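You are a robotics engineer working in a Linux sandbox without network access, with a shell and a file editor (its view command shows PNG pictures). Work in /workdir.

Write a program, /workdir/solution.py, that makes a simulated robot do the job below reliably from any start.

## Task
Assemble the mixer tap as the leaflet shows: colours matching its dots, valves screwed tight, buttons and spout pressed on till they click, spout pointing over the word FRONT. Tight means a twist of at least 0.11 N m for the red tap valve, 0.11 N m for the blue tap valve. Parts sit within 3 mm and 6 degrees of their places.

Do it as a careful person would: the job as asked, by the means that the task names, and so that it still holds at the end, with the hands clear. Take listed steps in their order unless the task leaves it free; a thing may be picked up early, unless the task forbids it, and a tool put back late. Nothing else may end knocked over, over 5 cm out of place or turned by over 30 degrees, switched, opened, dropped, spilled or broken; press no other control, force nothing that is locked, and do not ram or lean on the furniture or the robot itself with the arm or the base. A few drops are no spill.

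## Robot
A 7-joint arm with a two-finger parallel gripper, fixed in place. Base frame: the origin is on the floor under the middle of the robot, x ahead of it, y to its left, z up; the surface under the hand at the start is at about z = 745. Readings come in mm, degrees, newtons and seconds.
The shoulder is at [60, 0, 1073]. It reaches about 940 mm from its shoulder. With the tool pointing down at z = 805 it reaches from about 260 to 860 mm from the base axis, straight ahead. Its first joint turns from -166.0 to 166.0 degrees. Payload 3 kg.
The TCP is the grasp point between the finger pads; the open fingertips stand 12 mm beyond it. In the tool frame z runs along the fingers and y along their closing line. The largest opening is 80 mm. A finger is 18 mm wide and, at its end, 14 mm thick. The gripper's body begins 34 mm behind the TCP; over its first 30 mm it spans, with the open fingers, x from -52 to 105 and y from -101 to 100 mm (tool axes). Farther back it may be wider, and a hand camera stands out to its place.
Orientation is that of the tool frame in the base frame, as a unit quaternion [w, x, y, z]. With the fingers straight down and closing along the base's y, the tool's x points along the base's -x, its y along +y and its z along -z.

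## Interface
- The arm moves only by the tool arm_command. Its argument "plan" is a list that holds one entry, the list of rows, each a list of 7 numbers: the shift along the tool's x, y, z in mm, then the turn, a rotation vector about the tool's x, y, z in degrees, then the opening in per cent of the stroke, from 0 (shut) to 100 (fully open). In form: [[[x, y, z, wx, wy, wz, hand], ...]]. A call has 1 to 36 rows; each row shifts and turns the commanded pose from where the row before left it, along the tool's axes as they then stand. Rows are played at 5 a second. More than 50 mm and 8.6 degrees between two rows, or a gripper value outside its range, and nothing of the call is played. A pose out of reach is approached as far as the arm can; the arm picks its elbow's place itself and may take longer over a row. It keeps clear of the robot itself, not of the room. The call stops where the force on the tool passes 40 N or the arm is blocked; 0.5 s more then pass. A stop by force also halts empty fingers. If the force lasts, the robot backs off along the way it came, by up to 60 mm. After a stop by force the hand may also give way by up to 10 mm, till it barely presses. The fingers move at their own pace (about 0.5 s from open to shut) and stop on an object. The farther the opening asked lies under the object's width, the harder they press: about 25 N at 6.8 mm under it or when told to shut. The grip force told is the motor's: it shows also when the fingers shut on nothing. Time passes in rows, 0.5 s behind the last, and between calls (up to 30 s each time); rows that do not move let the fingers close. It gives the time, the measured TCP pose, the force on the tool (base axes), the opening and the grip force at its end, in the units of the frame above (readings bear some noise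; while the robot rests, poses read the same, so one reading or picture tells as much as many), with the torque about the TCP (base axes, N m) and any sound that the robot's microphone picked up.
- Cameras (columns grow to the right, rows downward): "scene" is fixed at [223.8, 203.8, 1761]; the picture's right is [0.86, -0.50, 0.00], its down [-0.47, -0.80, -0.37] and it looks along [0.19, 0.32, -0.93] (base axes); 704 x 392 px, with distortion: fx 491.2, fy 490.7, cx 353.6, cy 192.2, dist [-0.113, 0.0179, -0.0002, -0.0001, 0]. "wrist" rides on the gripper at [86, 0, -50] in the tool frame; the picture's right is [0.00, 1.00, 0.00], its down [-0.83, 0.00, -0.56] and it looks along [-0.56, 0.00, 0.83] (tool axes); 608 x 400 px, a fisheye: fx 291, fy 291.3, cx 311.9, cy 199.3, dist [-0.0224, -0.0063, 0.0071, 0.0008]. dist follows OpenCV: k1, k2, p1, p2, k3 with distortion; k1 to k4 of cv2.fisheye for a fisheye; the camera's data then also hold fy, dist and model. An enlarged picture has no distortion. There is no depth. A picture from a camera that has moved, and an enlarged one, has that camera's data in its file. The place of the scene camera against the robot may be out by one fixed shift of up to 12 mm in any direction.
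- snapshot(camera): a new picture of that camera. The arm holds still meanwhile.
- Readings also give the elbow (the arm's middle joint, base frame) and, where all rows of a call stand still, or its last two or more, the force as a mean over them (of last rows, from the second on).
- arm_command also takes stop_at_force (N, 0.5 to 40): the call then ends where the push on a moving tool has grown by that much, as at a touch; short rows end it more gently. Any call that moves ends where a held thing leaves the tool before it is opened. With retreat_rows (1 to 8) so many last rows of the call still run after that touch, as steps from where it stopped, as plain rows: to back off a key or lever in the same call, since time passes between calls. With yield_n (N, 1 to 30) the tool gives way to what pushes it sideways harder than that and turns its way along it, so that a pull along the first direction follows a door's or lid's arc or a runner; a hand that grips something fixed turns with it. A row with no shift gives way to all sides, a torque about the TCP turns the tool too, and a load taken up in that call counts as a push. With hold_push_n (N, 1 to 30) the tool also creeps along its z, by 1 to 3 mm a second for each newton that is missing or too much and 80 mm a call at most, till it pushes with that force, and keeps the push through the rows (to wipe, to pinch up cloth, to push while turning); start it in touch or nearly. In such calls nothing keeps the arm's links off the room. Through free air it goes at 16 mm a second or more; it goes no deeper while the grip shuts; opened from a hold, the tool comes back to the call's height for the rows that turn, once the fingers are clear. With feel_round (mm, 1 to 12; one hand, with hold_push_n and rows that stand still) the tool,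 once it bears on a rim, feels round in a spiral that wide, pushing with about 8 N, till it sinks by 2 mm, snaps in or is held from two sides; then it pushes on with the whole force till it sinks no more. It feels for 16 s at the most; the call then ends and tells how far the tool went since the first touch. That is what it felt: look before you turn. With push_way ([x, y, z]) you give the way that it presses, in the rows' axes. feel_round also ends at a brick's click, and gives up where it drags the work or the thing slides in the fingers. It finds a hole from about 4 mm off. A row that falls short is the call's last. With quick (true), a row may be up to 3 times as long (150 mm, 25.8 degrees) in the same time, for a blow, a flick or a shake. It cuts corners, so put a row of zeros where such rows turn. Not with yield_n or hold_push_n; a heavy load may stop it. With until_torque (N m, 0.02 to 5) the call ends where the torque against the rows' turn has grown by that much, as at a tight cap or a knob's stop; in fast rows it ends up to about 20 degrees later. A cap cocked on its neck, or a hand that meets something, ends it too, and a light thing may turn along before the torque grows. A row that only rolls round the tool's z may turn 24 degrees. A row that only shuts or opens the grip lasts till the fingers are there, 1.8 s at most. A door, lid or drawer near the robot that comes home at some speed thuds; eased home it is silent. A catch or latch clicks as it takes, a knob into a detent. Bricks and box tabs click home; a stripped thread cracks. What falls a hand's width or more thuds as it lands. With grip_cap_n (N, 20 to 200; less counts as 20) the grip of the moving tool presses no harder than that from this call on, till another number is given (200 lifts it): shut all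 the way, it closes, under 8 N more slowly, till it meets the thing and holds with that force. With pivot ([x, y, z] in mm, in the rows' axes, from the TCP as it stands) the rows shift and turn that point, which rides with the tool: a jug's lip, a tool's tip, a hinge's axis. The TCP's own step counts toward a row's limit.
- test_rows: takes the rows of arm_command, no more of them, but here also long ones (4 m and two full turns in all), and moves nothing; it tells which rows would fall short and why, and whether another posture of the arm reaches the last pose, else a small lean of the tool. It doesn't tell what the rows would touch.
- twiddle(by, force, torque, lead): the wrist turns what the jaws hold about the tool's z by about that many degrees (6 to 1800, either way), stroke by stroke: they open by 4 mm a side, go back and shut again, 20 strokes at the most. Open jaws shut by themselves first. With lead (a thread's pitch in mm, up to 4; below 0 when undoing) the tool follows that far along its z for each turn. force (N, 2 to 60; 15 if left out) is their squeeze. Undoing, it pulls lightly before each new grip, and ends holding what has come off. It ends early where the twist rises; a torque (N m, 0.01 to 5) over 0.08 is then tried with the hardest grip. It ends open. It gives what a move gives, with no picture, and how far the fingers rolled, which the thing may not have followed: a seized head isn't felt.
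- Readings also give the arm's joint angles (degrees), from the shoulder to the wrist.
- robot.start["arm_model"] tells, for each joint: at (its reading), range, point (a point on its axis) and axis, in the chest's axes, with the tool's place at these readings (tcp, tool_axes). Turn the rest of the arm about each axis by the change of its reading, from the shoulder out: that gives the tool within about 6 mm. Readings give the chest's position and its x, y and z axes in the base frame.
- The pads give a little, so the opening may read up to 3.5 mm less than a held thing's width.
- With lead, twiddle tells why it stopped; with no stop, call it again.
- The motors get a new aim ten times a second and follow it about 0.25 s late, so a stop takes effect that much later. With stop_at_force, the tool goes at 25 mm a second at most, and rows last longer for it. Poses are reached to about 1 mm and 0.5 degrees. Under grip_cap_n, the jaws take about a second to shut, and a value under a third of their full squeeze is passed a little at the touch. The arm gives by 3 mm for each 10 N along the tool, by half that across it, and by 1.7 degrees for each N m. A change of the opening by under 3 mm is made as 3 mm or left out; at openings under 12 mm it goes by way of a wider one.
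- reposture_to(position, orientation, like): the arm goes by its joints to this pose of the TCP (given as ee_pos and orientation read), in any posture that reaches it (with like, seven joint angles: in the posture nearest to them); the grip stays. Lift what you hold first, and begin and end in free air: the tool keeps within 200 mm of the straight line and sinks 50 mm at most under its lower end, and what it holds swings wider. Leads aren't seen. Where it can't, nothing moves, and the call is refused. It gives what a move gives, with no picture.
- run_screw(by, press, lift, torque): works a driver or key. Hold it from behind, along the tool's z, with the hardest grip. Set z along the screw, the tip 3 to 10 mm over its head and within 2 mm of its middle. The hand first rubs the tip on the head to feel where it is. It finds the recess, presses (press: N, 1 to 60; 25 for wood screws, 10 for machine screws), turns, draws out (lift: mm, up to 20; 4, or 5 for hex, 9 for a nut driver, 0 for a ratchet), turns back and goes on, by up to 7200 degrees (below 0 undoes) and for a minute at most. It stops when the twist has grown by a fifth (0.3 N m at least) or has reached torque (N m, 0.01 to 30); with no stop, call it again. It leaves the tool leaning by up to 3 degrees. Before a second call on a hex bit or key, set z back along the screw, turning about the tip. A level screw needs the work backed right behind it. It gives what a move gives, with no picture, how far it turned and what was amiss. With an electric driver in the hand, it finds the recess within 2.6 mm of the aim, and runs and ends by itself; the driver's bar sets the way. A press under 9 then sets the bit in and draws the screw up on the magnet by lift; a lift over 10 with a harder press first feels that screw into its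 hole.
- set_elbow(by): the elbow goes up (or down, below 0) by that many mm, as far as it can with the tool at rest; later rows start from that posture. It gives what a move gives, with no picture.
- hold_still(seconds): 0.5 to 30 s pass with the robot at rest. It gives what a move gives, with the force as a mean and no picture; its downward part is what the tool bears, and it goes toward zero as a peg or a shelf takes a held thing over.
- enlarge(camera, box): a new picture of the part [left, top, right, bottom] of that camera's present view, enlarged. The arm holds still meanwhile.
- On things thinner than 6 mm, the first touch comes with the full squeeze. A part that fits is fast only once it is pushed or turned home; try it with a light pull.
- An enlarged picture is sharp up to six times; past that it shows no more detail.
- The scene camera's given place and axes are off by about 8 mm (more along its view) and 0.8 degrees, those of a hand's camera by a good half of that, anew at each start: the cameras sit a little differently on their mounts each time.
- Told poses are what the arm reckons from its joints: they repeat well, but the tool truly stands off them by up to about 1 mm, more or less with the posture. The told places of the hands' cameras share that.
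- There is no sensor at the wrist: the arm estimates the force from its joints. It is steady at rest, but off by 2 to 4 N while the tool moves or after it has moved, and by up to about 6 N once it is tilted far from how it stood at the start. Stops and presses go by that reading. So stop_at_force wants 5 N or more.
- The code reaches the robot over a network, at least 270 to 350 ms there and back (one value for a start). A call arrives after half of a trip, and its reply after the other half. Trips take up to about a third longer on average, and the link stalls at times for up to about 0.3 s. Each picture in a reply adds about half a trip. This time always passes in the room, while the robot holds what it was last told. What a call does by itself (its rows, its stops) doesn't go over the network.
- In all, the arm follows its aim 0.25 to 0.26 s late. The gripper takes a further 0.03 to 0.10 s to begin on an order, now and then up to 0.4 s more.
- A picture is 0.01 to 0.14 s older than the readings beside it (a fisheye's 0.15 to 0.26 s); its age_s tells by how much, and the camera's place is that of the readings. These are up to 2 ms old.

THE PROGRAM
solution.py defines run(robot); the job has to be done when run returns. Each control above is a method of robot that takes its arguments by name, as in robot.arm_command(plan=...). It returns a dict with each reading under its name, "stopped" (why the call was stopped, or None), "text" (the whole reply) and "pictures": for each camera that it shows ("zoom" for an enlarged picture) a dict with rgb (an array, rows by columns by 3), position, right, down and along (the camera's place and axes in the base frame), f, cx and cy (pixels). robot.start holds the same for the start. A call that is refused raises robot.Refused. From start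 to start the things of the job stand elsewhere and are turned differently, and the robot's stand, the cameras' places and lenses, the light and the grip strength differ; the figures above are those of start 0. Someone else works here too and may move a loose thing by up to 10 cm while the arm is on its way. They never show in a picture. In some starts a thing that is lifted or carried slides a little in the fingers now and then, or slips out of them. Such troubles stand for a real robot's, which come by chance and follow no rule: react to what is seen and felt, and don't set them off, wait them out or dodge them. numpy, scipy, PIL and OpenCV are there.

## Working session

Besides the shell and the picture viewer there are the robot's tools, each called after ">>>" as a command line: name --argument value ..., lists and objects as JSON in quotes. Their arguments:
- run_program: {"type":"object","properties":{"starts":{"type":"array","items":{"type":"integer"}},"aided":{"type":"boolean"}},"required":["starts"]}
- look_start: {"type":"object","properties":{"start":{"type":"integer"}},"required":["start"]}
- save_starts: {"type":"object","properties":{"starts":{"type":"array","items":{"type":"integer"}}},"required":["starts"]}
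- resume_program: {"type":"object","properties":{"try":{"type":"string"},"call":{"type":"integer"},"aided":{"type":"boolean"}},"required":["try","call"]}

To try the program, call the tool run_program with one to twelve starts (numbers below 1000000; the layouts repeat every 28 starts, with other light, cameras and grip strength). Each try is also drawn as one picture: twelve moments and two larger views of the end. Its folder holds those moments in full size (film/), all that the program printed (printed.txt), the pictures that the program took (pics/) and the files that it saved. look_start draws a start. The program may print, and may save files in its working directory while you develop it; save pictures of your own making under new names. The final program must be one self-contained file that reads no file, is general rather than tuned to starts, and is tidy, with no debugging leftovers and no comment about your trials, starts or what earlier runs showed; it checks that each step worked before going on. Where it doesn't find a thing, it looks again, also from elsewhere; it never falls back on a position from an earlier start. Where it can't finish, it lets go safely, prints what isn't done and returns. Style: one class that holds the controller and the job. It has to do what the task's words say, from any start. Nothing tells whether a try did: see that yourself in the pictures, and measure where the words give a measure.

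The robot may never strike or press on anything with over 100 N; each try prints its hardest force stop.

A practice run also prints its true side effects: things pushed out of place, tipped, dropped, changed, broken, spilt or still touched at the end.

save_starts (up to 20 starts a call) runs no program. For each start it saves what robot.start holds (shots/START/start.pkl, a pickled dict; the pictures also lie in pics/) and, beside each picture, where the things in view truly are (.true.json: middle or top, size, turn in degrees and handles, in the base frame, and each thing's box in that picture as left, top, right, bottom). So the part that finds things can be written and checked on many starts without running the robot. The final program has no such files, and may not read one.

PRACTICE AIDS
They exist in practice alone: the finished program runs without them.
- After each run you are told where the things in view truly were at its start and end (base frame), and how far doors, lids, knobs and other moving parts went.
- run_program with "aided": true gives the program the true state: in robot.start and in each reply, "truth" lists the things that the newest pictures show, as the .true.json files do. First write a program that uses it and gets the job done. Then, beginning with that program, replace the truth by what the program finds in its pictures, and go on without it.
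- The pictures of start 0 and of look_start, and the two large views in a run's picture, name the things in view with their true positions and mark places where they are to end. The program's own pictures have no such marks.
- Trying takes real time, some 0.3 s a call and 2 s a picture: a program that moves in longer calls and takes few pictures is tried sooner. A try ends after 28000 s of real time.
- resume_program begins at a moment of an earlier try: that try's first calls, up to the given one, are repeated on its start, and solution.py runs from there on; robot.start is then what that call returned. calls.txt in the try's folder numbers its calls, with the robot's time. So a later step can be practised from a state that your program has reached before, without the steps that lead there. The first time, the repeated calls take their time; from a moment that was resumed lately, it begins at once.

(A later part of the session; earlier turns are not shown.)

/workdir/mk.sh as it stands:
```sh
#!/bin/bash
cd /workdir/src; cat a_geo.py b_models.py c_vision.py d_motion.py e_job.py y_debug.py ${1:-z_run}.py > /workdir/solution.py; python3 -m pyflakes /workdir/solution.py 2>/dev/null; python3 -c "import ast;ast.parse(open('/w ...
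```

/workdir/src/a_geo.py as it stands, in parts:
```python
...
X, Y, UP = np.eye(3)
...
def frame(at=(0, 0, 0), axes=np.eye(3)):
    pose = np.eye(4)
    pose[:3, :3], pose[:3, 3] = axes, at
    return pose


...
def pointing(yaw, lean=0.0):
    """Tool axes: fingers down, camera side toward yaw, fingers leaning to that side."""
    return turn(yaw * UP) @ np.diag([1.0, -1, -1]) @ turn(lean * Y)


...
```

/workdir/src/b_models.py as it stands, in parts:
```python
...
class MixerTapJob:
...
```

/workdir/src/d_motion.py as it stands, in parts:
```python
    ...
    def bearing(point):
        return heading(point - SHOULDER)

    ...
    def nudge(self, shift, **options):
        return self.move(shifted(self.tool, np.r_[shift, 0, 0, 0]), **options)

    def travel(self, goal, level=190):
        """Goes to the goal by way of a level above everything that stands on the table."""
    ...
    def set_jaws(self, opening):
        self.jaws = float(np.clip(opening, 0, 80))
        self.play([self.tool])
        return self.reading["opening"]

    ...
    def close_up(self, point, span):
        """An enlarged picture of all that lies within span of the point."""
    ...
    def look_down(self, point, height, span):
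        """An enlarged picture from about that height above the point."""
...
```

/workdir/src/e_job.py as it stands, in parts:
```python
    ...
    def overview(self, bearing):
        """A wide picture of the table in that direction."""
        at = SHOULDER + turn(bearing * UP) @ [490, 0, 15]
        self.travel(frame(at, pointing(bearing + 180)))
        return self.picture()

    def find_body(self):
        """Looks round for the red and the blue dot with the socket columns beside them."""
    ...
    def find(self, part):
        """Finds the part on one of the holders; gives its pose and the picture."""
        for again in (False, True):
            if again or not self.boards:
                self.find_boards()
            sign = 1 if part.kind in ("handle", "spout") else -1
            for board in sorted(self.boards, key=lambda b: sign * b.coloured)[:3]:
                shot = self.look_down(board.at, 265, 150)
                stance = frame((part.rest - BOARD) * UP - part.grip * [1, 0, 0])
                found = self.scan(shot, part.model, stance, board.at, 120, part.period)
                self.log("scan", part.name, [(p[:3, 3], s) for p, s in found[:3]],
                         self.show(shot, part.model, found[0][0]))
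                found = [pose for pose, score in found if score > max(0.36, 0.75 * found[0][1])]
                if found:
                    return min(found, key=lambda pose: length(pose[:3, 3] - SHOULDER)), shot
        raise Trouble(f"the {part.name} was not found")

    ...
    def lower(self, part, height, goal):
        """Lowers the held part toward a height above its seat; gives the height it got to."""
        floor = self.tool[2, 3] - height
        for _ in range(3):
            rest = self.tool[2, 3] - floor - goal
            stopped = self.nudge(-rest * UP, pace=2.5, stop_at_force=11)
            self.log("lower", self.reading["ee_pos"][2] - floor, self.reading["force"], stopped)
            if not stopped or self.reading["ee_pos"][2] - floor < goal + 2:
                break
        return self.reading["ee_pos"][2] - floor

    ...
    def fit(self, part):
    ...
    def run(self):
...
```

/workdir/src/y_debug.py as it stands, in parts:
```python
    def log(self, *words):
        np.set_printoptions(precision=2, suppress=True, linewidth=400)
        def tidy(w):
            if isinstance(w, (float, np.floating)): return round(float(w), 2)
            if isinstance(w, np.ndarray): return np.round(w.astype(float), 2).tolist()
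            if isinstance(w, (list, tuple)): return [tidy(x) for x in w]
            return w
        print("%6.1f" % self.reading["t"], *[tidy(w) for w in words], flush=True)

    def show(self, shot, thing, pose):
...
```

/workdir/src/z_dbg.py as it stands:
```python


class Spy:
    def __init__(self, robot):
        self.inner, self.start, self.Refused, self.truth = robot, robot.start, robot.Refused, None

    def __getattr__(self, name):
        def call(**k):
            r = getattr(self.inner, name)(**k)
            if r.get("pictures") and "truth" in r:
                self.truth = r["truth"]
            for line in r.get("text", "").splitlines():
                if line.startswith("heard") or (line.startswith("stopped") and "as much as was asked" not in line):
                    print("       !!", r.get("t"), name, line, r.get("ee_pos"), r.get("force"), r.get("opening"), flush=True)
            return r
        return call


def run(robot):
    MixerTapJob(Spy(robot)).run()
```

>>> run_program --starts '[0,7,15,21]' --aided true

```text
start 0: the program ran to its end; ended at 193 s after 50 calls; force stops 0; side effects: none; picture: runs/018_start0/film.png
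truly, at the start (base frame, mm): tap shroud middle [271.0, 702.0, 784.0], turned -46.0 degrees; cross handle middle [714.0, 205.0, 781.0], turned -45.0 degrees; tap shroud middle [215.0, 760.0, 784.0], turned -46.0 degrees; cross handle middle [781.0, 272.0, 781.0], turned -45.0 degrees; red tap valve middle [224.0, 657.0, 788.0], turned -46.0 degrees; red index button middle [258.0, 801.0, 778.0], turned -46.0 degrees; blue tap valve middle [168.0, 714.0, 788.0], turned -46.0 degrees; blue index button middle [313.0, 744.0, 778.0], turned -46.0 degrees; tap spout middle [689.0, 314.0, 819.0], turned -45.0 degrees; tap body middle [502.0, 438.0, 780.0], turned -45.0 degrees; mixer tap leaflet middle [625.0, 711.0, 878.0], turned -41.0 degrees; spout holder middle [725.0, 279.0, 781.0], turned -45.0 degrees
truly, at the end (base frame, mm): tap shroud middle [271.0, 702.0, 784.0], turned -46.0 degrees; cross handle middle [714.0, 205.0, 781.0], turned -45.0 degrees; tap shroud middle [215.0, 760.0, 784.0], turned -46.0 degrees; cross handle middle [781.0, 272.0, 781.0], turned -45.0 degrees; red tap valve middle [439.0, 502.0, 824.0], turned 15.0 degrees; red index button middle [258.0, 801.0, 778.0], turned -46.0 degrees; blue tap valve middle [288.0, 611.0, 755.0], turned 133.0 degrees; blue index button middle [313.0, 744.0, 778.0], turned -46.0 degrees; tap spout middle [689.0, 314.0, 819.0], turned -45.0 degrees; tap body middle [502.0, 438.0, 780.0], turned -45.0 degrees; mixer tap leaflet middle [625.0, 711.0, 878.0], turned -41.0 degrees; valve holder middle [239.0, 727.0, 758.0], turned -46.0 degrees
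truly, parts that move: vice handle turns from 0 (shut) to 4900 (open) degrees: 0 at the start, 0 to 0 on the way, 0 at the end
, coloured=np.int64(4))]
  42.7 scan red valve [[[224.0, 657.25, 772.22], 0.54], [[223.98, 657.25, 772.22], 0.53], [[258.0, 803.62, 772.22], 0.33]] v008 <red tap valve [224.0, 657.0, 788.0] y-46.0 t0>
  51.7 near [0.1, -0.01, 0.0] 0.58 v009 <red tap valve [224.0, 657.0, 788.0] y-46.0 t0>
  51.7 both [224.03, 657.25, 772.2] 43.26 0.55
  57.4 width 18.5
  64.5 held [-0.8, -0.16, 19.92] was [0.0, 0.0, 20.5] [-0.01, -0.25, 0.41] 0.59 v010 <red tap valve [438.0, 502.0, 861.0] y15.0 t0>
  64.5 target [-0.14, 0.2, 0.0] 0.64 v011 <tap body [502.0, 438.0, 780.0] y-45.0 t0>
  64.5 shift [0.6, 0.34, -9.9]
  69.9 lower 6.89 [-2.7, 1.2, 2.9] stopped in row 11: the force on the tool changed by as much as was asked; the commanded pose now lies on the row's line, as far along as the tool got
       !! 135.7 twiddle stopped: the twist at the wrist rose to the torque asked for [439.0, 502.2, 825.7] [0.5, -0.2, 0.2] 30.0
 135.7 twiddle the twist at the wrist rose to the torque asked for [439.0, 502.2, 825.7] 1074.0 [0.02, 0.02, -0.08]
 138.3 seat [-0.21, 0.07, 0.46] [0.0, 0.0, 0.18] 0.59 v012 <red tap valve [439.0, 502.0, 824.0] y15.0 t0>
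 138.3 DONE red valve
 145.7 scan blue valve [[[168.41, 714.06, 772.22], 0.34], [[314.77, 745.73, 772.22], 0.31], [[314.72, 745.67, 772.22], 0.31]] v013 <blue tap valve [168.0, 714.0, 788.0] y-46.0 t0>
 153.4 scan blue valve [[[740.72, 364.6, 772.22], 0.12], [[712.16, 207.32, 772.22], 0.11], [[711.4, 206.43, 772.22], 0.11]] v014 <tap spout [689.0, 314.0, 819.0] y-45.0 t0>
 162.8 boards [namespace(at=array([701.36, 284.42, 772.22]), coloured=np.int64(0)), namespace(at=array([240.89, 707.51, 772.22]), coloured=np.int64(3))]
 170.8 scan blue valve [[[168.16, 714.43, 772.22], 0.45], [[168.2, 714.43, 772.22], 0.44], [[314.74, 745.95, 772.22], 0.31]] v015 <blue tap valve [168.0, 714.0, 788.0] y-46.0 t0>
 179.6 near [0.21, -0.04, 0.0] 0.58 v016 <blue tap valve [168.0, 714.0, 788.0] y-46.0 t0>
 179.6 both [168.21, 714.42, 772.0] 45.03 0.36
 185.2 width 18.5
       !! 190.8 arm_command heard: thud [395.1, 521.0, 935.1] [0.6, 0.8, 1.1] 0.0
       !! 190.8 arm_command stopped in row 14: the held thing left the tool; the commanded pose is now the measured one [395.1, 521.0, 935.1] [0.6, 0.8, 1.1] 0.0
Stopped: the arm was stopped on its way: stopped in row 14: the held thing left the tool; the commanded pose is now the measured one
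Not done: blue valve, red side shroud, blue side shroud, red side handle, blue side handle, red button, blue button, spout

start 7: the program ran to its end; ended at 410 s after 114 calls; force stops 0; side effects: mx handle is still touched; picture: runs/018_start7/film.png
truly, at the start (base frame, mm): tap shroud middle [301.0, 689.0, 784.0], turned -35.0 degrees; cross handle middle [750.0, 170.0, 781.0], turned -45.0 degrees; tap shroud middle [235.0, 734.0, 784.0], turned -35.0 degrees; cross handle middle [817.0, 237.0, 781.0], turned -45.0 degrees; red tap valve middle [264.0, 635.0, 788.0], turned -35.0 degrees; red index button middle [269.0, 784.0, 778.0], turned -35.0 degrees; blue tap valve middle [198.0, 681.0, 788.0], turned -35.0 degrees; blue index button middle [335.0, 738.0, 778.0], turned -35.0 degrees; tap spout middle [724.0, 278.0, 819.0], turned -45.0 degrees; tap body middle [537.0, 403.0, 780.0], turned -45.0 degrees; valve holder middle [265.0, 707.0, 758.0], turned -35.0 degrees
truly, at the end (base frame, mm): tap shroud middle [474.0, 466.0, 820.0], turned -61.0 degrees; cross handle middle [474.0, 467.0, 842.0], turned 45.0 degrees; tap shroud middle [601.0, 339.0, 820.0], turned -66.0 degrees; cross handle middle [601.0, 339.0, 883.0], turned 45.0 degrees; red tap valve middle [474.0, 467.0, 824.0], turned 15.0 degrees; red index button middle [269.0, 784.0, 778.0], turned -35.0 degrees; blue tap valve middle [601.0, 339.0, 824.0], turned 14.0 degrees; blue index button middle [335.0, 738.0, 778.0], turned -35.0 degrees; tap spout middle [714.0, 270.0, 819.0], turned -45.0 degrees; tap body middle [537.0, 403.0, 780.0], turned -45.0 degrees; spout holder middle [752.0, 236.0, 781.0], turned -44.0 degrees; mixer tap leaflet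 middle [736.0, 601.0, 878.0], turned -43.0 degrees
truly, parts that move: vice handle turns from 0 (shut) to 4900 (open) degrees: 0 at the start, 0 to 0 on the way, 0 at the end; vice jaw slides from -2 (shut) to 55 (open) mm: -2 at the start, -2 to -2 on the way, -2 at the end
, 784.0] y-35.0 t0>
 286.1 both [234.92, 734.14, 771.75] 0.0 0.58
 292.2 width 32.7
 299.5 held [0.3, 0.02, 22.68] was [0.0, -0.0, 23.0] [0.32, -0.11, 0.0] 0.65 v025 <tap shroud [601.0, 340.0, 891.0] y-66.0 t0>
 299.5 target [-0.1, 0.2, 0.0] 0.51 v026 <blue tap valve [601.0, 339.0, 824.0] y14.0 t0>
 299.5 shift [0.15, -0.45, -9.56]
 307.7 lower 2.25 [-0.1, 0.4, 0.1] None
 310.3 seat [0.46, -0.4, 0.25] [0.0, 0.0, 0.0] 0.56 v027 <tap shroud [601.0, 339.0, 820.0] y-66.0 t0>
 310.3 DONE blue side shroud
 314.4 scan red side handle [[[749.45, 169.96, 773.62], 0.55], [[816.87, 237.17, 773.62], 0.43], [[742.69, 150.38, 773.62], 0.21]] v028 <cross handle [750.0, 170.0, 781.0] y-45.0 t0>
 322.1 near [-0.29, -0.5, 0.0] 0.52 v029 <cross handle [750.0, 170.0, 781.0] y-45.0 t0>
 322.1 both [749.09, 169.65, 773.34] 44.95 0.52
 328.3 width 57.2
 335.8 held [0.09, 0.04, 12.84] was [-0.0, 0.0, 13.0] [-0.5, 0.15, 0.27] 0.48 v030 <tap shroud [474.0, 466.0, 820.0] y-61.0 t0>
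 335.8 target [-0.23, -0.27, 0.0] 0.58 v031 <tap shroud [474.0, 466.0, 820.0] y-61.0 t0>
 335.8 shift [0.08, 0.09, -10.21]
 342.0 lower 2.2 [0.2, -0.4, -0.4] None
 344.3 seat [-0.58, -0.87, -1.02] [0.0, 0.0, 0.44] 0.51 v032 <tap shroud [474.0, 466.0, 820.0] y-61.0 t0>
 344.3 DONE red side handle
 348.6 scan blue side handle [[[816.7, 236.94, 773.62], 0.45], [[635.32, 329.08, 773.62], 0.21], [[616.67, 310.91, 773.62], 0.18]] v033 <cross handle [817.0, 237.0, 781.0] y-45.0 t0>
 352.5 scan spout [[[770.8, 325.45, 771.62], 0.55], [[768.19, 325.71, 771.62], 0.39], [[664.51, 222.5, 771.62], 0.37]] v034 <tap spout [724.0, 278.0, 819.0] y-45.0 t0>
 368.3 near [0.72, -0.07, 0.0] 0.47 v035 <tap spout [724.0, 278.0, 819.0] y-45.0 t0>
 368.3 both [770.78, 325.59, 770.41] 44.9 0.38
 374.1 width 21.1
 380.2 scan blue side handle [[[809.24, 230.71, 773.62], 0.45], [[634.2, 327.31, 773.62], 0.21], [[823.34, 237.96, 773.62], 0.2]] v036 <cross handle [809.0, 231.0, 781.0] y-44.0 t0>
 387.9 near [-0.03, -0.19, 0.0] 0.52 v037 <cross handle [809.0, 231.0, 781.0] y-44.0 t0>
 387.9 both [809.12, 230.62, 773.42] 46.6 0.45
 394.1 width 57.2
 401.4 held [0.06, -0.01, 12.94] was [-0.0, 0.0, 13.0] [-0.18, -0.39, 0.1] 0.47 v038 <tap shroud [601.0, 339.0, 820.0] y-66.0 t0>
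 401.4 target [-0.23, 0.03, 0.0] 0.47 v039 <tap shroud [601.0, 339.0, 820.0] y-66.0 t0>
 401.4 shift [-0.18, 0.81, -10.12]
 407.9 lower 3.3 [-0.4, 0.2, 0.2] None
Stopped: the blue side handle does not go on
Not done: blue side handle, red button, blue button, spout

start 15: the program ran to its end; ended at 69 s after 31 calls; force stops 0; side effects: none; picture: runs/018_start15/film.png
truly, at the start (base frame, mm): tap shroud middle [743.0, 229.0, 784.0], turned -81.0 degrees; cross handle middle [700.0, -460.0, 781.0], turned -90.0 degrees; tap shroud middle [730.0, 308.0, 784.0], turned -81.0 degrees; cross handle middle [795.0, -460.0, 781.0], turned -90.0 degrees; red tap valve middle [679.0, 219.0, 788.0], turned -81.0 degrees; red index button middle [790.0, 318.0, 778.0], turned -81.0 degrees; blue tap valve middle [666.0, 298.0, 788.0], turned -81.0 degrees; blue index button middle [803.0, 239.0, 778.0], turned -81.0 degrees; tap spout middle [759.0, -365.0, 819.0], turned -90.0 degrees
truly, at the end (base frame, mm): tap shroud middle [743.0, 229.0, 784.0], turned -81.0 degrees; cross handle middle [700.0, -460.0, 781.0], turned -90.0 degrees; tap shroud middle [730.0, 308.0, 784.0], turned -81.0 degrees; cross handle middle [795.0, -460.0, 781.0], turned -90.0 degrees; red tap valve middle [655.0, 15.0, 755.0], turned -43.0 degrees; red index button middle [790.0, 318.0, 778.0], turned -81.0 degrees; blue tap valve middle [666.0, 298.0, 788.0], turned -81.0 degrees; blue index button middle [803.0, 239.0, 778.0], turned -81.0 degrees; tap spout middle [759.0, -365.0, 819.0], turned -90.0 degrees; tap body middle [715.0, -145.0, 780.0], turned -90.0 degrees; mixer tap leaflet middle [983.0, -119.0, 878.0], turned -93.0 degrees; valve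 holder middle [732.0, 268.0, 758.0], turned -81.0 degrees
   2.4 body []
   5.9 body [[[742.91, -151.9, 747.63], 0.1], [[734.52, -151.1, 740.33], 0.21], [[729.17, -142.86, 747.29], 0.28], [[718.89, -146.18, 744.08], 0.62]]
  12.4 fingers 0.51 v001
  12.4 view [714.9, -144.75, 745.77] 0.62 v002 <tap body [715.0, -145.0, 780.0] y-90.0 t0>
  17.7 view [713.79, -144.52, 745.56] 0.65 v003 <tap body [715.0, -145.0, 780.0] y-90.0 t0>
  22.1 view [711.96, -144.79, 745.53] 0.53 v004 <tap body [715.0, -145.0, 780.0] y-90.0 t0>
  25.0 view [713.51, -144.82, 744.79] 0.67 v005 <tap body [715.0, -145.0, 780.0] y-90.0 t0>
  27.9 view [713.74, -145.14, 745.88] 0.58 v006 <tap body [715.0, -145.0, 780.0] y-90.0 t0>
  30.8 view [712.15, -145.09, 745.49] 0.55 v007 <tap body [715.0, -145.0, 780.0] y-90.0 t0>
  30.8 calibrated [2.33, -2.96, -3.19, 0.06, -0.13, 0.07] [714.25, -144.86, 745.4] -0.03 0.11
  38.7 boards [namespace(at=array([ 744.82, -392.28,  771.4 ]), coloured=np.int64(0)), namespace(at=array([714.12, 255.06, 771.4 ]), coloured=np.int64(4))]
  46.9 scan red valve [[[678.57, 219.05, 771.4], 0.55], [[678.56, 219.03, 771.4], 0.55], [[678.51, 219.11, 771.4], 0.53]] v008 <red tap valve [679.0, 219.0, 788.0] y-81.0 t0>
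  55.8 near [-0.2, -0.08, 0.0] 0.55 v009 <red tap valve [679.0, 219.0, 788.0] y-81.0 t0>
  55.8 both [678.4, 218.93, 771.57] 69.67 0.55
  61.6 width 18.4
       !! 67.1 arm_command heard: thud [707.3, -8.9, 936.0] [0.6, 1.9, 0.7] 0.0
       !! 67.1 arm_command stopped in row 13: the held thing left the tool; the commanded pose is now the measured one [707.3, -8.9, 936.0] [0.6, 1.9, 0.7] 0.0
Stopped: the arm was stopped on its way: stopped in row 13: the held thing left the tool; the commanded pose is now the measured one
Not done: red valve, blue valve, red side shroud, blue side shroud, red side handle, blue side handle, red button, blue button, spout

start 21: the program ran to its end; ended at 408 s after 101 calls; force stops 0; side effects: none; picture: runs/018_start21/film.png
truly, at the start (base frame, mm): tap shroud middle [342.0, 706.0, 784.0], turned -46.0 degrees; cross handle middle [785.0, 205.0, 781.0], turned -45.0 degrees; tap shroud middle [287.0, 764.0, 784.0], turned -46.0 degrees; cross handle middle [852.0, 272.0, 781.0], turned -45.0 degrees; red tap valve middle [295.0, 661.0, 788.0], turned -46.0 degrees; red index button middle [330.0, 805.0, 778.0], turned -46.0 degrees; blue tap valve middle [240.0, 719.0, 788.0], turned -46.0 degrees; blue index button middle [385.0, 748.0, 778.0], turned -46.0 degrees; tap spout middle [759.0, 314.0, 819.0], turned -45.0 degrees
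truly, at the end (base frame, mm): tap shroud middle [509.0, 502.0, 820.0], turned -69.0 degrees; cross handle middle [509.0, 502.0, 842.0], turned 45.0 degrees; tap shroud middle [637.0, 375.0, 820.0], turned -75.0 degrees; cross handle middle [852.0, 272.0, 781.0], turned -45.0 degrees; red tap valve middle [509.0, 502.0, 824.0], turned 15.0 degrees; red index button middle [330.0, 805.0, 778.0], turned -46.0 degrees; blue tap valve middle [636.0, 375.0, 824.0], turned 15.0 degrees; blue index button middle [385.0, 748.0, 778.0], turned -46.0 degrees; tap spout middle [759.0, 314.0, 819.0], turned -45.0 degrees; spout holder middle [795.0, 279.0, 781.0], turned -45.0 degrees; tap body middle [573.0, 438.0, 780.0], turned -45.0 degrees; mixer tap leaflet middle [743.0, 646.0, 878.0], turned -46.0 degrees
truly, parts that move: vice handle turns from 0 (shut) to 4900 (open) degrees: 0 at the start, 0 to 0 on the way, 0 at the end; vice jaw slides from -2 (shut) to 55 (open) mm: -2 at the start, -2 to -2 on the way, -2 at the end
, 0.75, -9.14]
 289.3 lower 1.33 [-0.9, 1.0, 1.3] None
 291.7 seat [0.29, 0.49, 0.5] [0.0, 0.0, -0.0] 0.59 v022 <tap shroud [509.0, 502.0, 820.0] y-69.0 t0>
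 291.7 DONE red side shroud
 295.7 scan blue side shroud [[[286.33, 763.5, 771.51], 0.43], [[180.6, 619.73, 771.51], 0.22], [[304.32, 664.41, 771.51], 0.15]] v023 <tap shroud [287.0, 764.0, 784.0] y-46.0 t0>
 300.3 near [-0.39, 0.65, 0.0] 0.58 v024 <tap shroud [287.0, 764.0, 784.0] y-46.0 t0>
 300.3 both [285.96, 763.98, 771.27] 0.0 0.4
 306.3 width 33.2
 313.5 held [-0.39, -0.15, 22.48] was [-1.22, -0.0, 23.22] [0.37, -0.0, 0.01] 0.61 v025 <tap shroud [637.0, 375.0, 892.0] y-75.0 t0>
 313.5 target [-0.3, -0.88, 0.0] 0.52 v026 <blue tap valve [636.0, 375.0, 824.0] y15.0 t0>
 313.5 shift [-0.58, -0.4, -10.0]
 321.6 lower 1.64 [-0.8, 0.4, 2.4] None
 324.0 seat [0.41, 0.63, 0.28] [0.0, 0.0, -0.0] 0.6 v027 <tap shroud [637.0, 375.0, 820.0] y-75.0 t0>
 324.0 DONE blue side shroud
 327.8 scan red side handle [[[784.66, 205.4, 773.51], 0.56], [[784.66, 205.4, 773.51], 0.55], [[851.81, 272.73, 773.51], 0.42]] v028 <cross handle [785.0, 205.0, 781.0] y-45.0 t0>
 335.2 near [-0.17, 0.59, 0.0] 0.48 v029 <cross handle [785.0, 205.0, 781.0] y-45.0 t0>
 335.2 both [784.64, 205.67, 773.94] 44.91 0.46
 341.4 width 57.1
 348.6 held [0.19, -0.06, 13.53] was [0.0, 0.0, 13.0] [-0.34, 0.42, -0.28] 0.46 v030 <tap shroud [509.0, 502.0, 820.0] y-69.0 t0>
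 348.6 target [-0.1, -0.02, 0.0] 0.52 v031 <tap shroud [509.0, 502.0, 820.0] y-69.0 t0>
 348.6 shift [-0.1, -0.43, -9.93]
 354.8 lower 2.32 [-1.5, -0.6, 1.9] None
 357.2 seat [-0.58, -1.23, -1.27] [0.0, 0.0, 0.41] 0.45 v032 <tap shroud [509.0, 502.0, 820.0] y-69.0 t0>
 357.2 DONE red side handle
 361.1 scan blue side handle [[[851.5, 272.82, 773.51], 0.43], [[639.09, 372.87, 773.51], 0.21], [[652.98, 377.61, 773.51], 0.2]] v033 <cross handle [852.0, 272.0, 781.0] y-45.0 t0>
 365.2 scan spout [[[806.22, 361.44, 771.51], 0.55], [[705.99, 261.59, 771.51], 0.48], [[644.93, 358.6, 771.51], 0.23]] v034 <tap spout [759.0, 314.0, 819.0] y-45.0 t0>
 378.9 scan spout [[[806.02, 361.29, 771.51], 0.54], [[706.4, 261.96, 771.51], 0.48], [[645.01, 358.62, 771.51], 0.24]] v035 <tap spout [759.0, 314.0, 819.0] y-45.0 t0>
 392.4 scan spout [[[806.32, 361.55, 771.51], 0.53], [[706.63, 262.21, 771.51], 0.49], [[644.66, 358.73, 771.51], 0.25]] v036 <tap spout [759.0, 314.0, 819.0] y-45.0 t0>
Stopped: the holder could not be drawn nearer
Not done: blue side handle, red button, blue button, spout
```

```bash
cd /workdir; for s in 0 7 15 21; do ls -la --time-style=full-iso runs/018_start$s/v0*.jpg | awk '{print $7}' | sed -n '1p;$p' | cut -c1-8 | paste - -; done; grep -h -E 'held|!!|width|lower' runs/018_start{7,21}/printed.txt | cut -c1-200; python3 - <<'E'
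import glob
print(sorted(glob.glob('runs/018_start0/pics/*'))[-8:])
print(sorted(glob.glob('runs/018_start15/pics/*'))[-8:])
E
```

```text
09:37:16	09:41:48
09:37:16	09:48:13
09:37:21	09:38:21
09:37:16	09:47:59
  56.9 width 18.1
  63.8 held [-0.15, 0.04, 20.13] was [-0.0, 0.0, 20.5] [-0.13, -0.43, 0.37] 0.65 v010 <red tap valve [473.0, 466.0, 860.0] y15.0 t0>
  69.2 lower 6.41 [-2.2, -0.9, -0.2] stopped in row 11: the force on the tool changed by as much as was asked; the commanded pose now lies on the row's line, as far along as the tool got
       !! 136.2 twiddle stopped: the twist at the wrist rose to the torque asked for [473.8, 467.1, 827.8] [1.2, -0.4, 0.5] 30.0
 160.1 width 18.1
 168.0 held [0.31, 0.01, 19.96] was [0.0, 0.0, 20.5] [-0.06, -0.11, -1.11] 0.65 v015 <blue tap valve [602.0, 340.0, 860.0] y14.0 t0>
 173.1 lower 5.13 [0.9, -3.0, -0.2] None
       !! 239.7 twiddle stopped: the twist at the wrist rose to the torque asked for [600.8, 338.8, 828.6] [-0.5, -1.3, -0.3] 30.0
 260.3 width 32.1
 266.8 held [0.32, -0.01, 22.72] was [0.0, 0.0, 23.0] [0.14, 0.16, -0.0] 0.65 v020 <tap shroud [473.0, 467.0, 890.0] y-61.0 t0>
 274.9 lower 1.71 [-0.4, -0.3, -0.2] None
 292.2 width 32.7
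 299.5 held [0.3, 0.02, 22.68] was [0.0, -0.0, 23.0] [0.32, -0.11, 0.0] 0.65 v025 <tap shroud [601.0, 340.0, 891.0] y-66.0 t0>
 307.7 lower 2.25 [-0.1, 0.4, 0.1] None
 328.3 width 57.2
 335.8 held [0.09, 0.04, 12.84] was [-0.0, 0.0, 13.0] [-0.5, 0.15, 0.27] 0.48 v030 <tap shroud [474.0, 466.0, 820.0] y-61.0 t0>
 342.0 lower 2.2 [0.2, -0.4, -0.4] None
 374.1 width 21.1
 394.1 width 57.2
 401.4 held [0.06, -0.01, 12.94] was [-0.0, 0.0, 13.0] [-0.18, -0.39, 0.1] 0.47 v038 <tap shroud [601.0, 339.0, 820.0] y-66.0 t0>
 407.9 lower 3.3 [-0.4, 0.2, 0.2] None
  57.5 width 18.1
  64.9 held [-0.45, -0.13, 21.0] was [0.0, 0.0, 20.5] [-0.15, -0.07, -0.14] 0.6 v010 <red tap valve [509.0, 503.0, 859.0] y15.0 t0>
  69.8 lower 6.12 [-0.8, -1.4, -0.6] None
       !! 144.5 twiddle stopped: the twist at the wrist rose to the torque asked for [509.0, 502.2, 830.0] [-2.0, 0.3, 0.3] 30.0
 167.4 width 18.3
 175.3 held [-0.6, -0.16, 21.02] was [0.0, 0.0, 20.5] [-0.47, -0.41, -0.16] 0.59 v015 <blue tap valve [636.0, 375.0, 858.0] y15.0 t0>
 180.3 lower 5.26 [-2.5, -1.4, 1.2] stopped in row 11: the force on the tool changed by as much as was asked; the commanded pose now lies on the row's line, as far along as the tool got
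       !! 254.8 twiddle stopped: the twist at the wrist rose to the torque asked for [636.5, 374.8, 829.6] [-1.1, 0.6, 0.9] 30.0
 275.1 width 33.0
 281.2 held [-0.23, -0.09, 21.92] was [0.0, -0.0, 23.0] [0.13, -0.27, -0.0] 0.59 v020 <tap shroud [508.0, 501.0, 891.0] y-69.0 t0>
 289.3 lower 1.33 [-0.9, 1.0, 1.3] None
 306.3 width 33.2
 313.5 held [-0.39, -0.15, 22.48] was [-1.22, -0.0, 23.22] [0.37, -0.0, 0.01] 0.61 v025 <tap shroud [637.0, 375.0, 892.0] y-75.0 t0>
 321.6 lower 1.64 [-0.8, 0.4, 2.4] None
 341.4 width 57.1
 348.6 held [0.19, -0.06, 13.53] was [0.0, 0.0, 13.0] [-0.34, 0.42, -0.28] 0.46 v030 <tap shroud [509.0, 502.0, 820.0] y-69.0 t0>
 354.8 lower 2.32 [-1.5, -0.6, 1.9] None
['runs/018_start0/pics/055_zoom.json', 'runs/018_start0/pics/055_zoom.png', 'runs/018_start0/pics/058_zoom.json', 'runs/018_start0/pics/058_zoom.png', 'runs/018_start0/pics/064_wrist.json', 'runs/018_start0/pics/064_wrist.png', 'runs/018_start0/pics/065_scene.json', 'runs/018_start0/pics/065_scene.png']
['runs/018_start15/pics/029_zoom.json', 'runs/018_start15/pics/029_zoom.png', 'runs/018_start15/pics/032_zoom.json', 'runs/018_start15/pics/032_zoom.png', 'runs/018_start15/pics/039_wrist.json', 'runs/018_start15/pics/039_wrist.png', 'runs/018_start15/pics/040_scene.json', 'runs/018_start15/pics/040_scene.png']
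```

View /workdir/runs/018_start0/film.png

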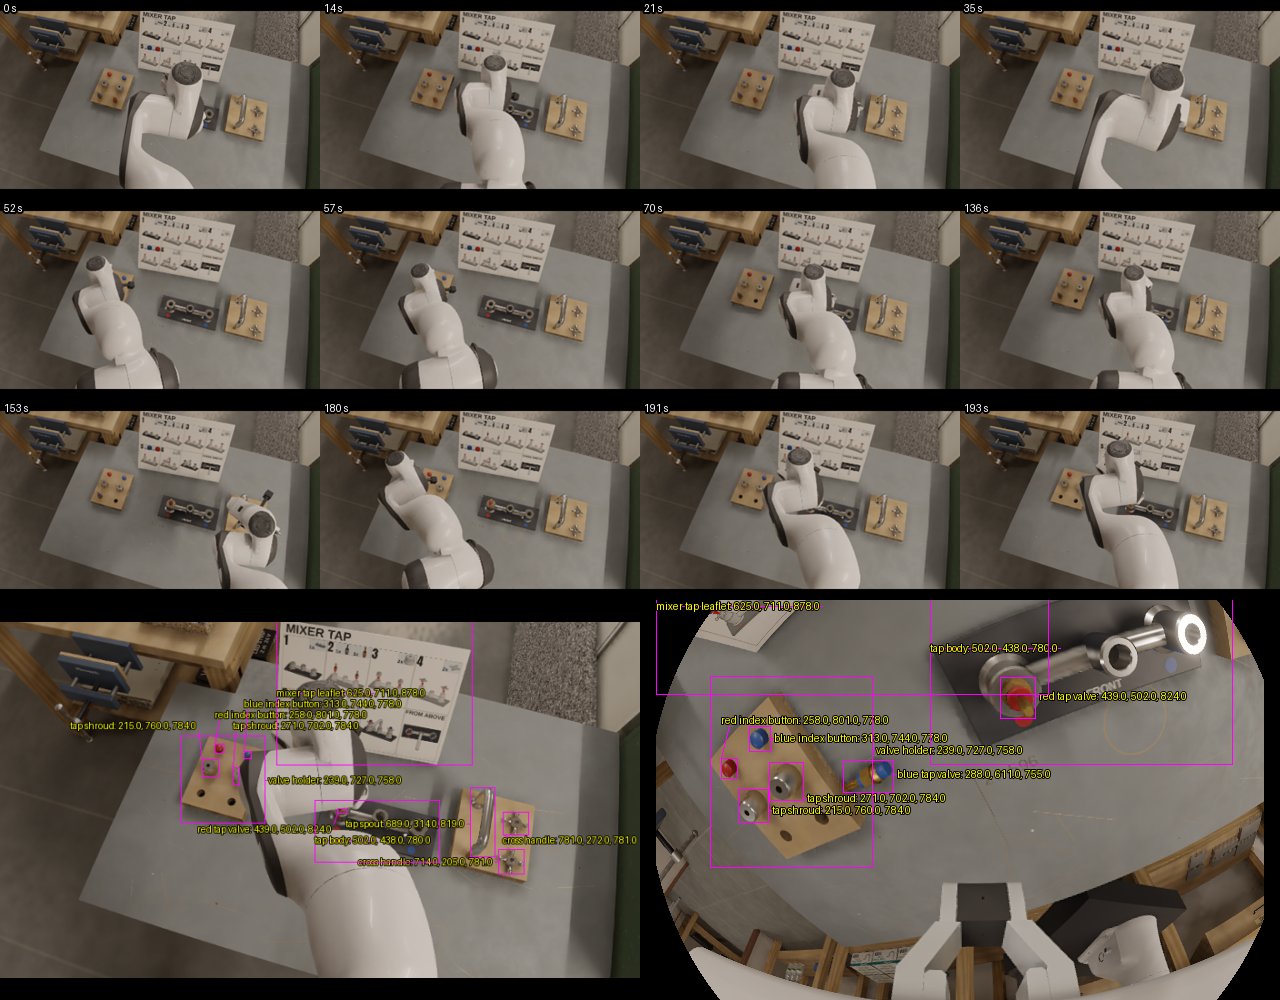

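```bash
cd /workdir/src; python3 - <<'E'
s=open('y_debug.py').read()
s=s.replace('*[tidy(w) for w in words], flush=True)','*[tidy(w) for w in words], file=open("log.txt", "a"))')
open('y_debug.py','w').write(s)
s=open('z_dbg.py').read()
s=s.replace('r.get("opening"), flush=True)','r.get("opening"), file=open("log.txt", "a"))')
open('z_dbg.py','w').write(s)
s=open('e_job.py').read()
s=s.replace('''                found = [pose for pose, score in found if score > max(0.36, 0.75 * found[0][1])]
''','''                found = [pose for pose, score in found if score >= max(0.31, (0.75 if part.kind in ("shroud", "handle") else 1) * found[0][1])]
''')
s=s.replace('''        floor = self.tool[2, 3] - height
        for _ in range(3):
            rest = self.tool[2, 3] - floor - goal
            stopped = self.nudge(-rest * UP, pace=2.5, stop_at_force=11)
            self.log("lower", self.reading["ee_pos"][2] - floor, self.reading["force"], stopped)
            if not stopped or self.reading["ee_pos"][2] - floor < goal + 2:
                break
''','''        floor = self.reading["ee_pos"][2] - height
        for _ in range(3):
            rest = self.reading["ee_pos"][2] - floor - goal
            stopped = self.nudge(-rest * UP, pace=2.5, stop_at_force=11)
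            self.log("lower", self.reading["ee_pos"][2] - floor, self.reading["force"], bool(stopped))
            if self.reading["ee_pos"][2] - floor < goal + 2:
                break
''')
open('e_job.py','w').write(s)
open('z_stat.py','w').write(open('z_dbg.py').read().replace('''def run(robot):
    MixerTapJob(Spy(robot)).run()
''','''def run(robot):
    j = MixerTapJob(Spy(robot))
    j.find_body()
    for part in j.parts:
        try:
            j.fit(part)
        except (Trouble, robot.Refused) as trouble:
            j.log("TROUBLE", part.name, trouble)
            print(part.name, str(trouble)[-60:])
            lost = j.reading["opening"] < 3
            j.set_jaws(80); j.held = None
            j.nudge(50 * UP)
            if lost:
                j.overview(j.bearing(j.tool[:3, 3]))
                for t in j.robot.truth:
                    if part.kind in t["name"]:
                        j.log("   ", t)
                        if t.get("tilt", 0) > 3 or t["foot_top_z"][0] < 750:
                            at = np.array(t["centre"])
                            try:
                                s = j.look_down(at + [25, -20, 0], 265, 150); j.log(j.show(s, part.model, frame(at)))
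                                for yaw in (0, -90):
                                    j.travel(frame(at + 90 * UP, pointing(j.bearing(at) + yaw)))
                                    s = j.close_up(at, 100 if part.kind == "spout" else 55); j.log(j.show(s, part.model, frame(at)))
                            except Trouble as e:
                                j.log(e)
    j.nudge(40 * UP)
'''))
E
../mk.sh z_stat
```

```text
(no output)
```

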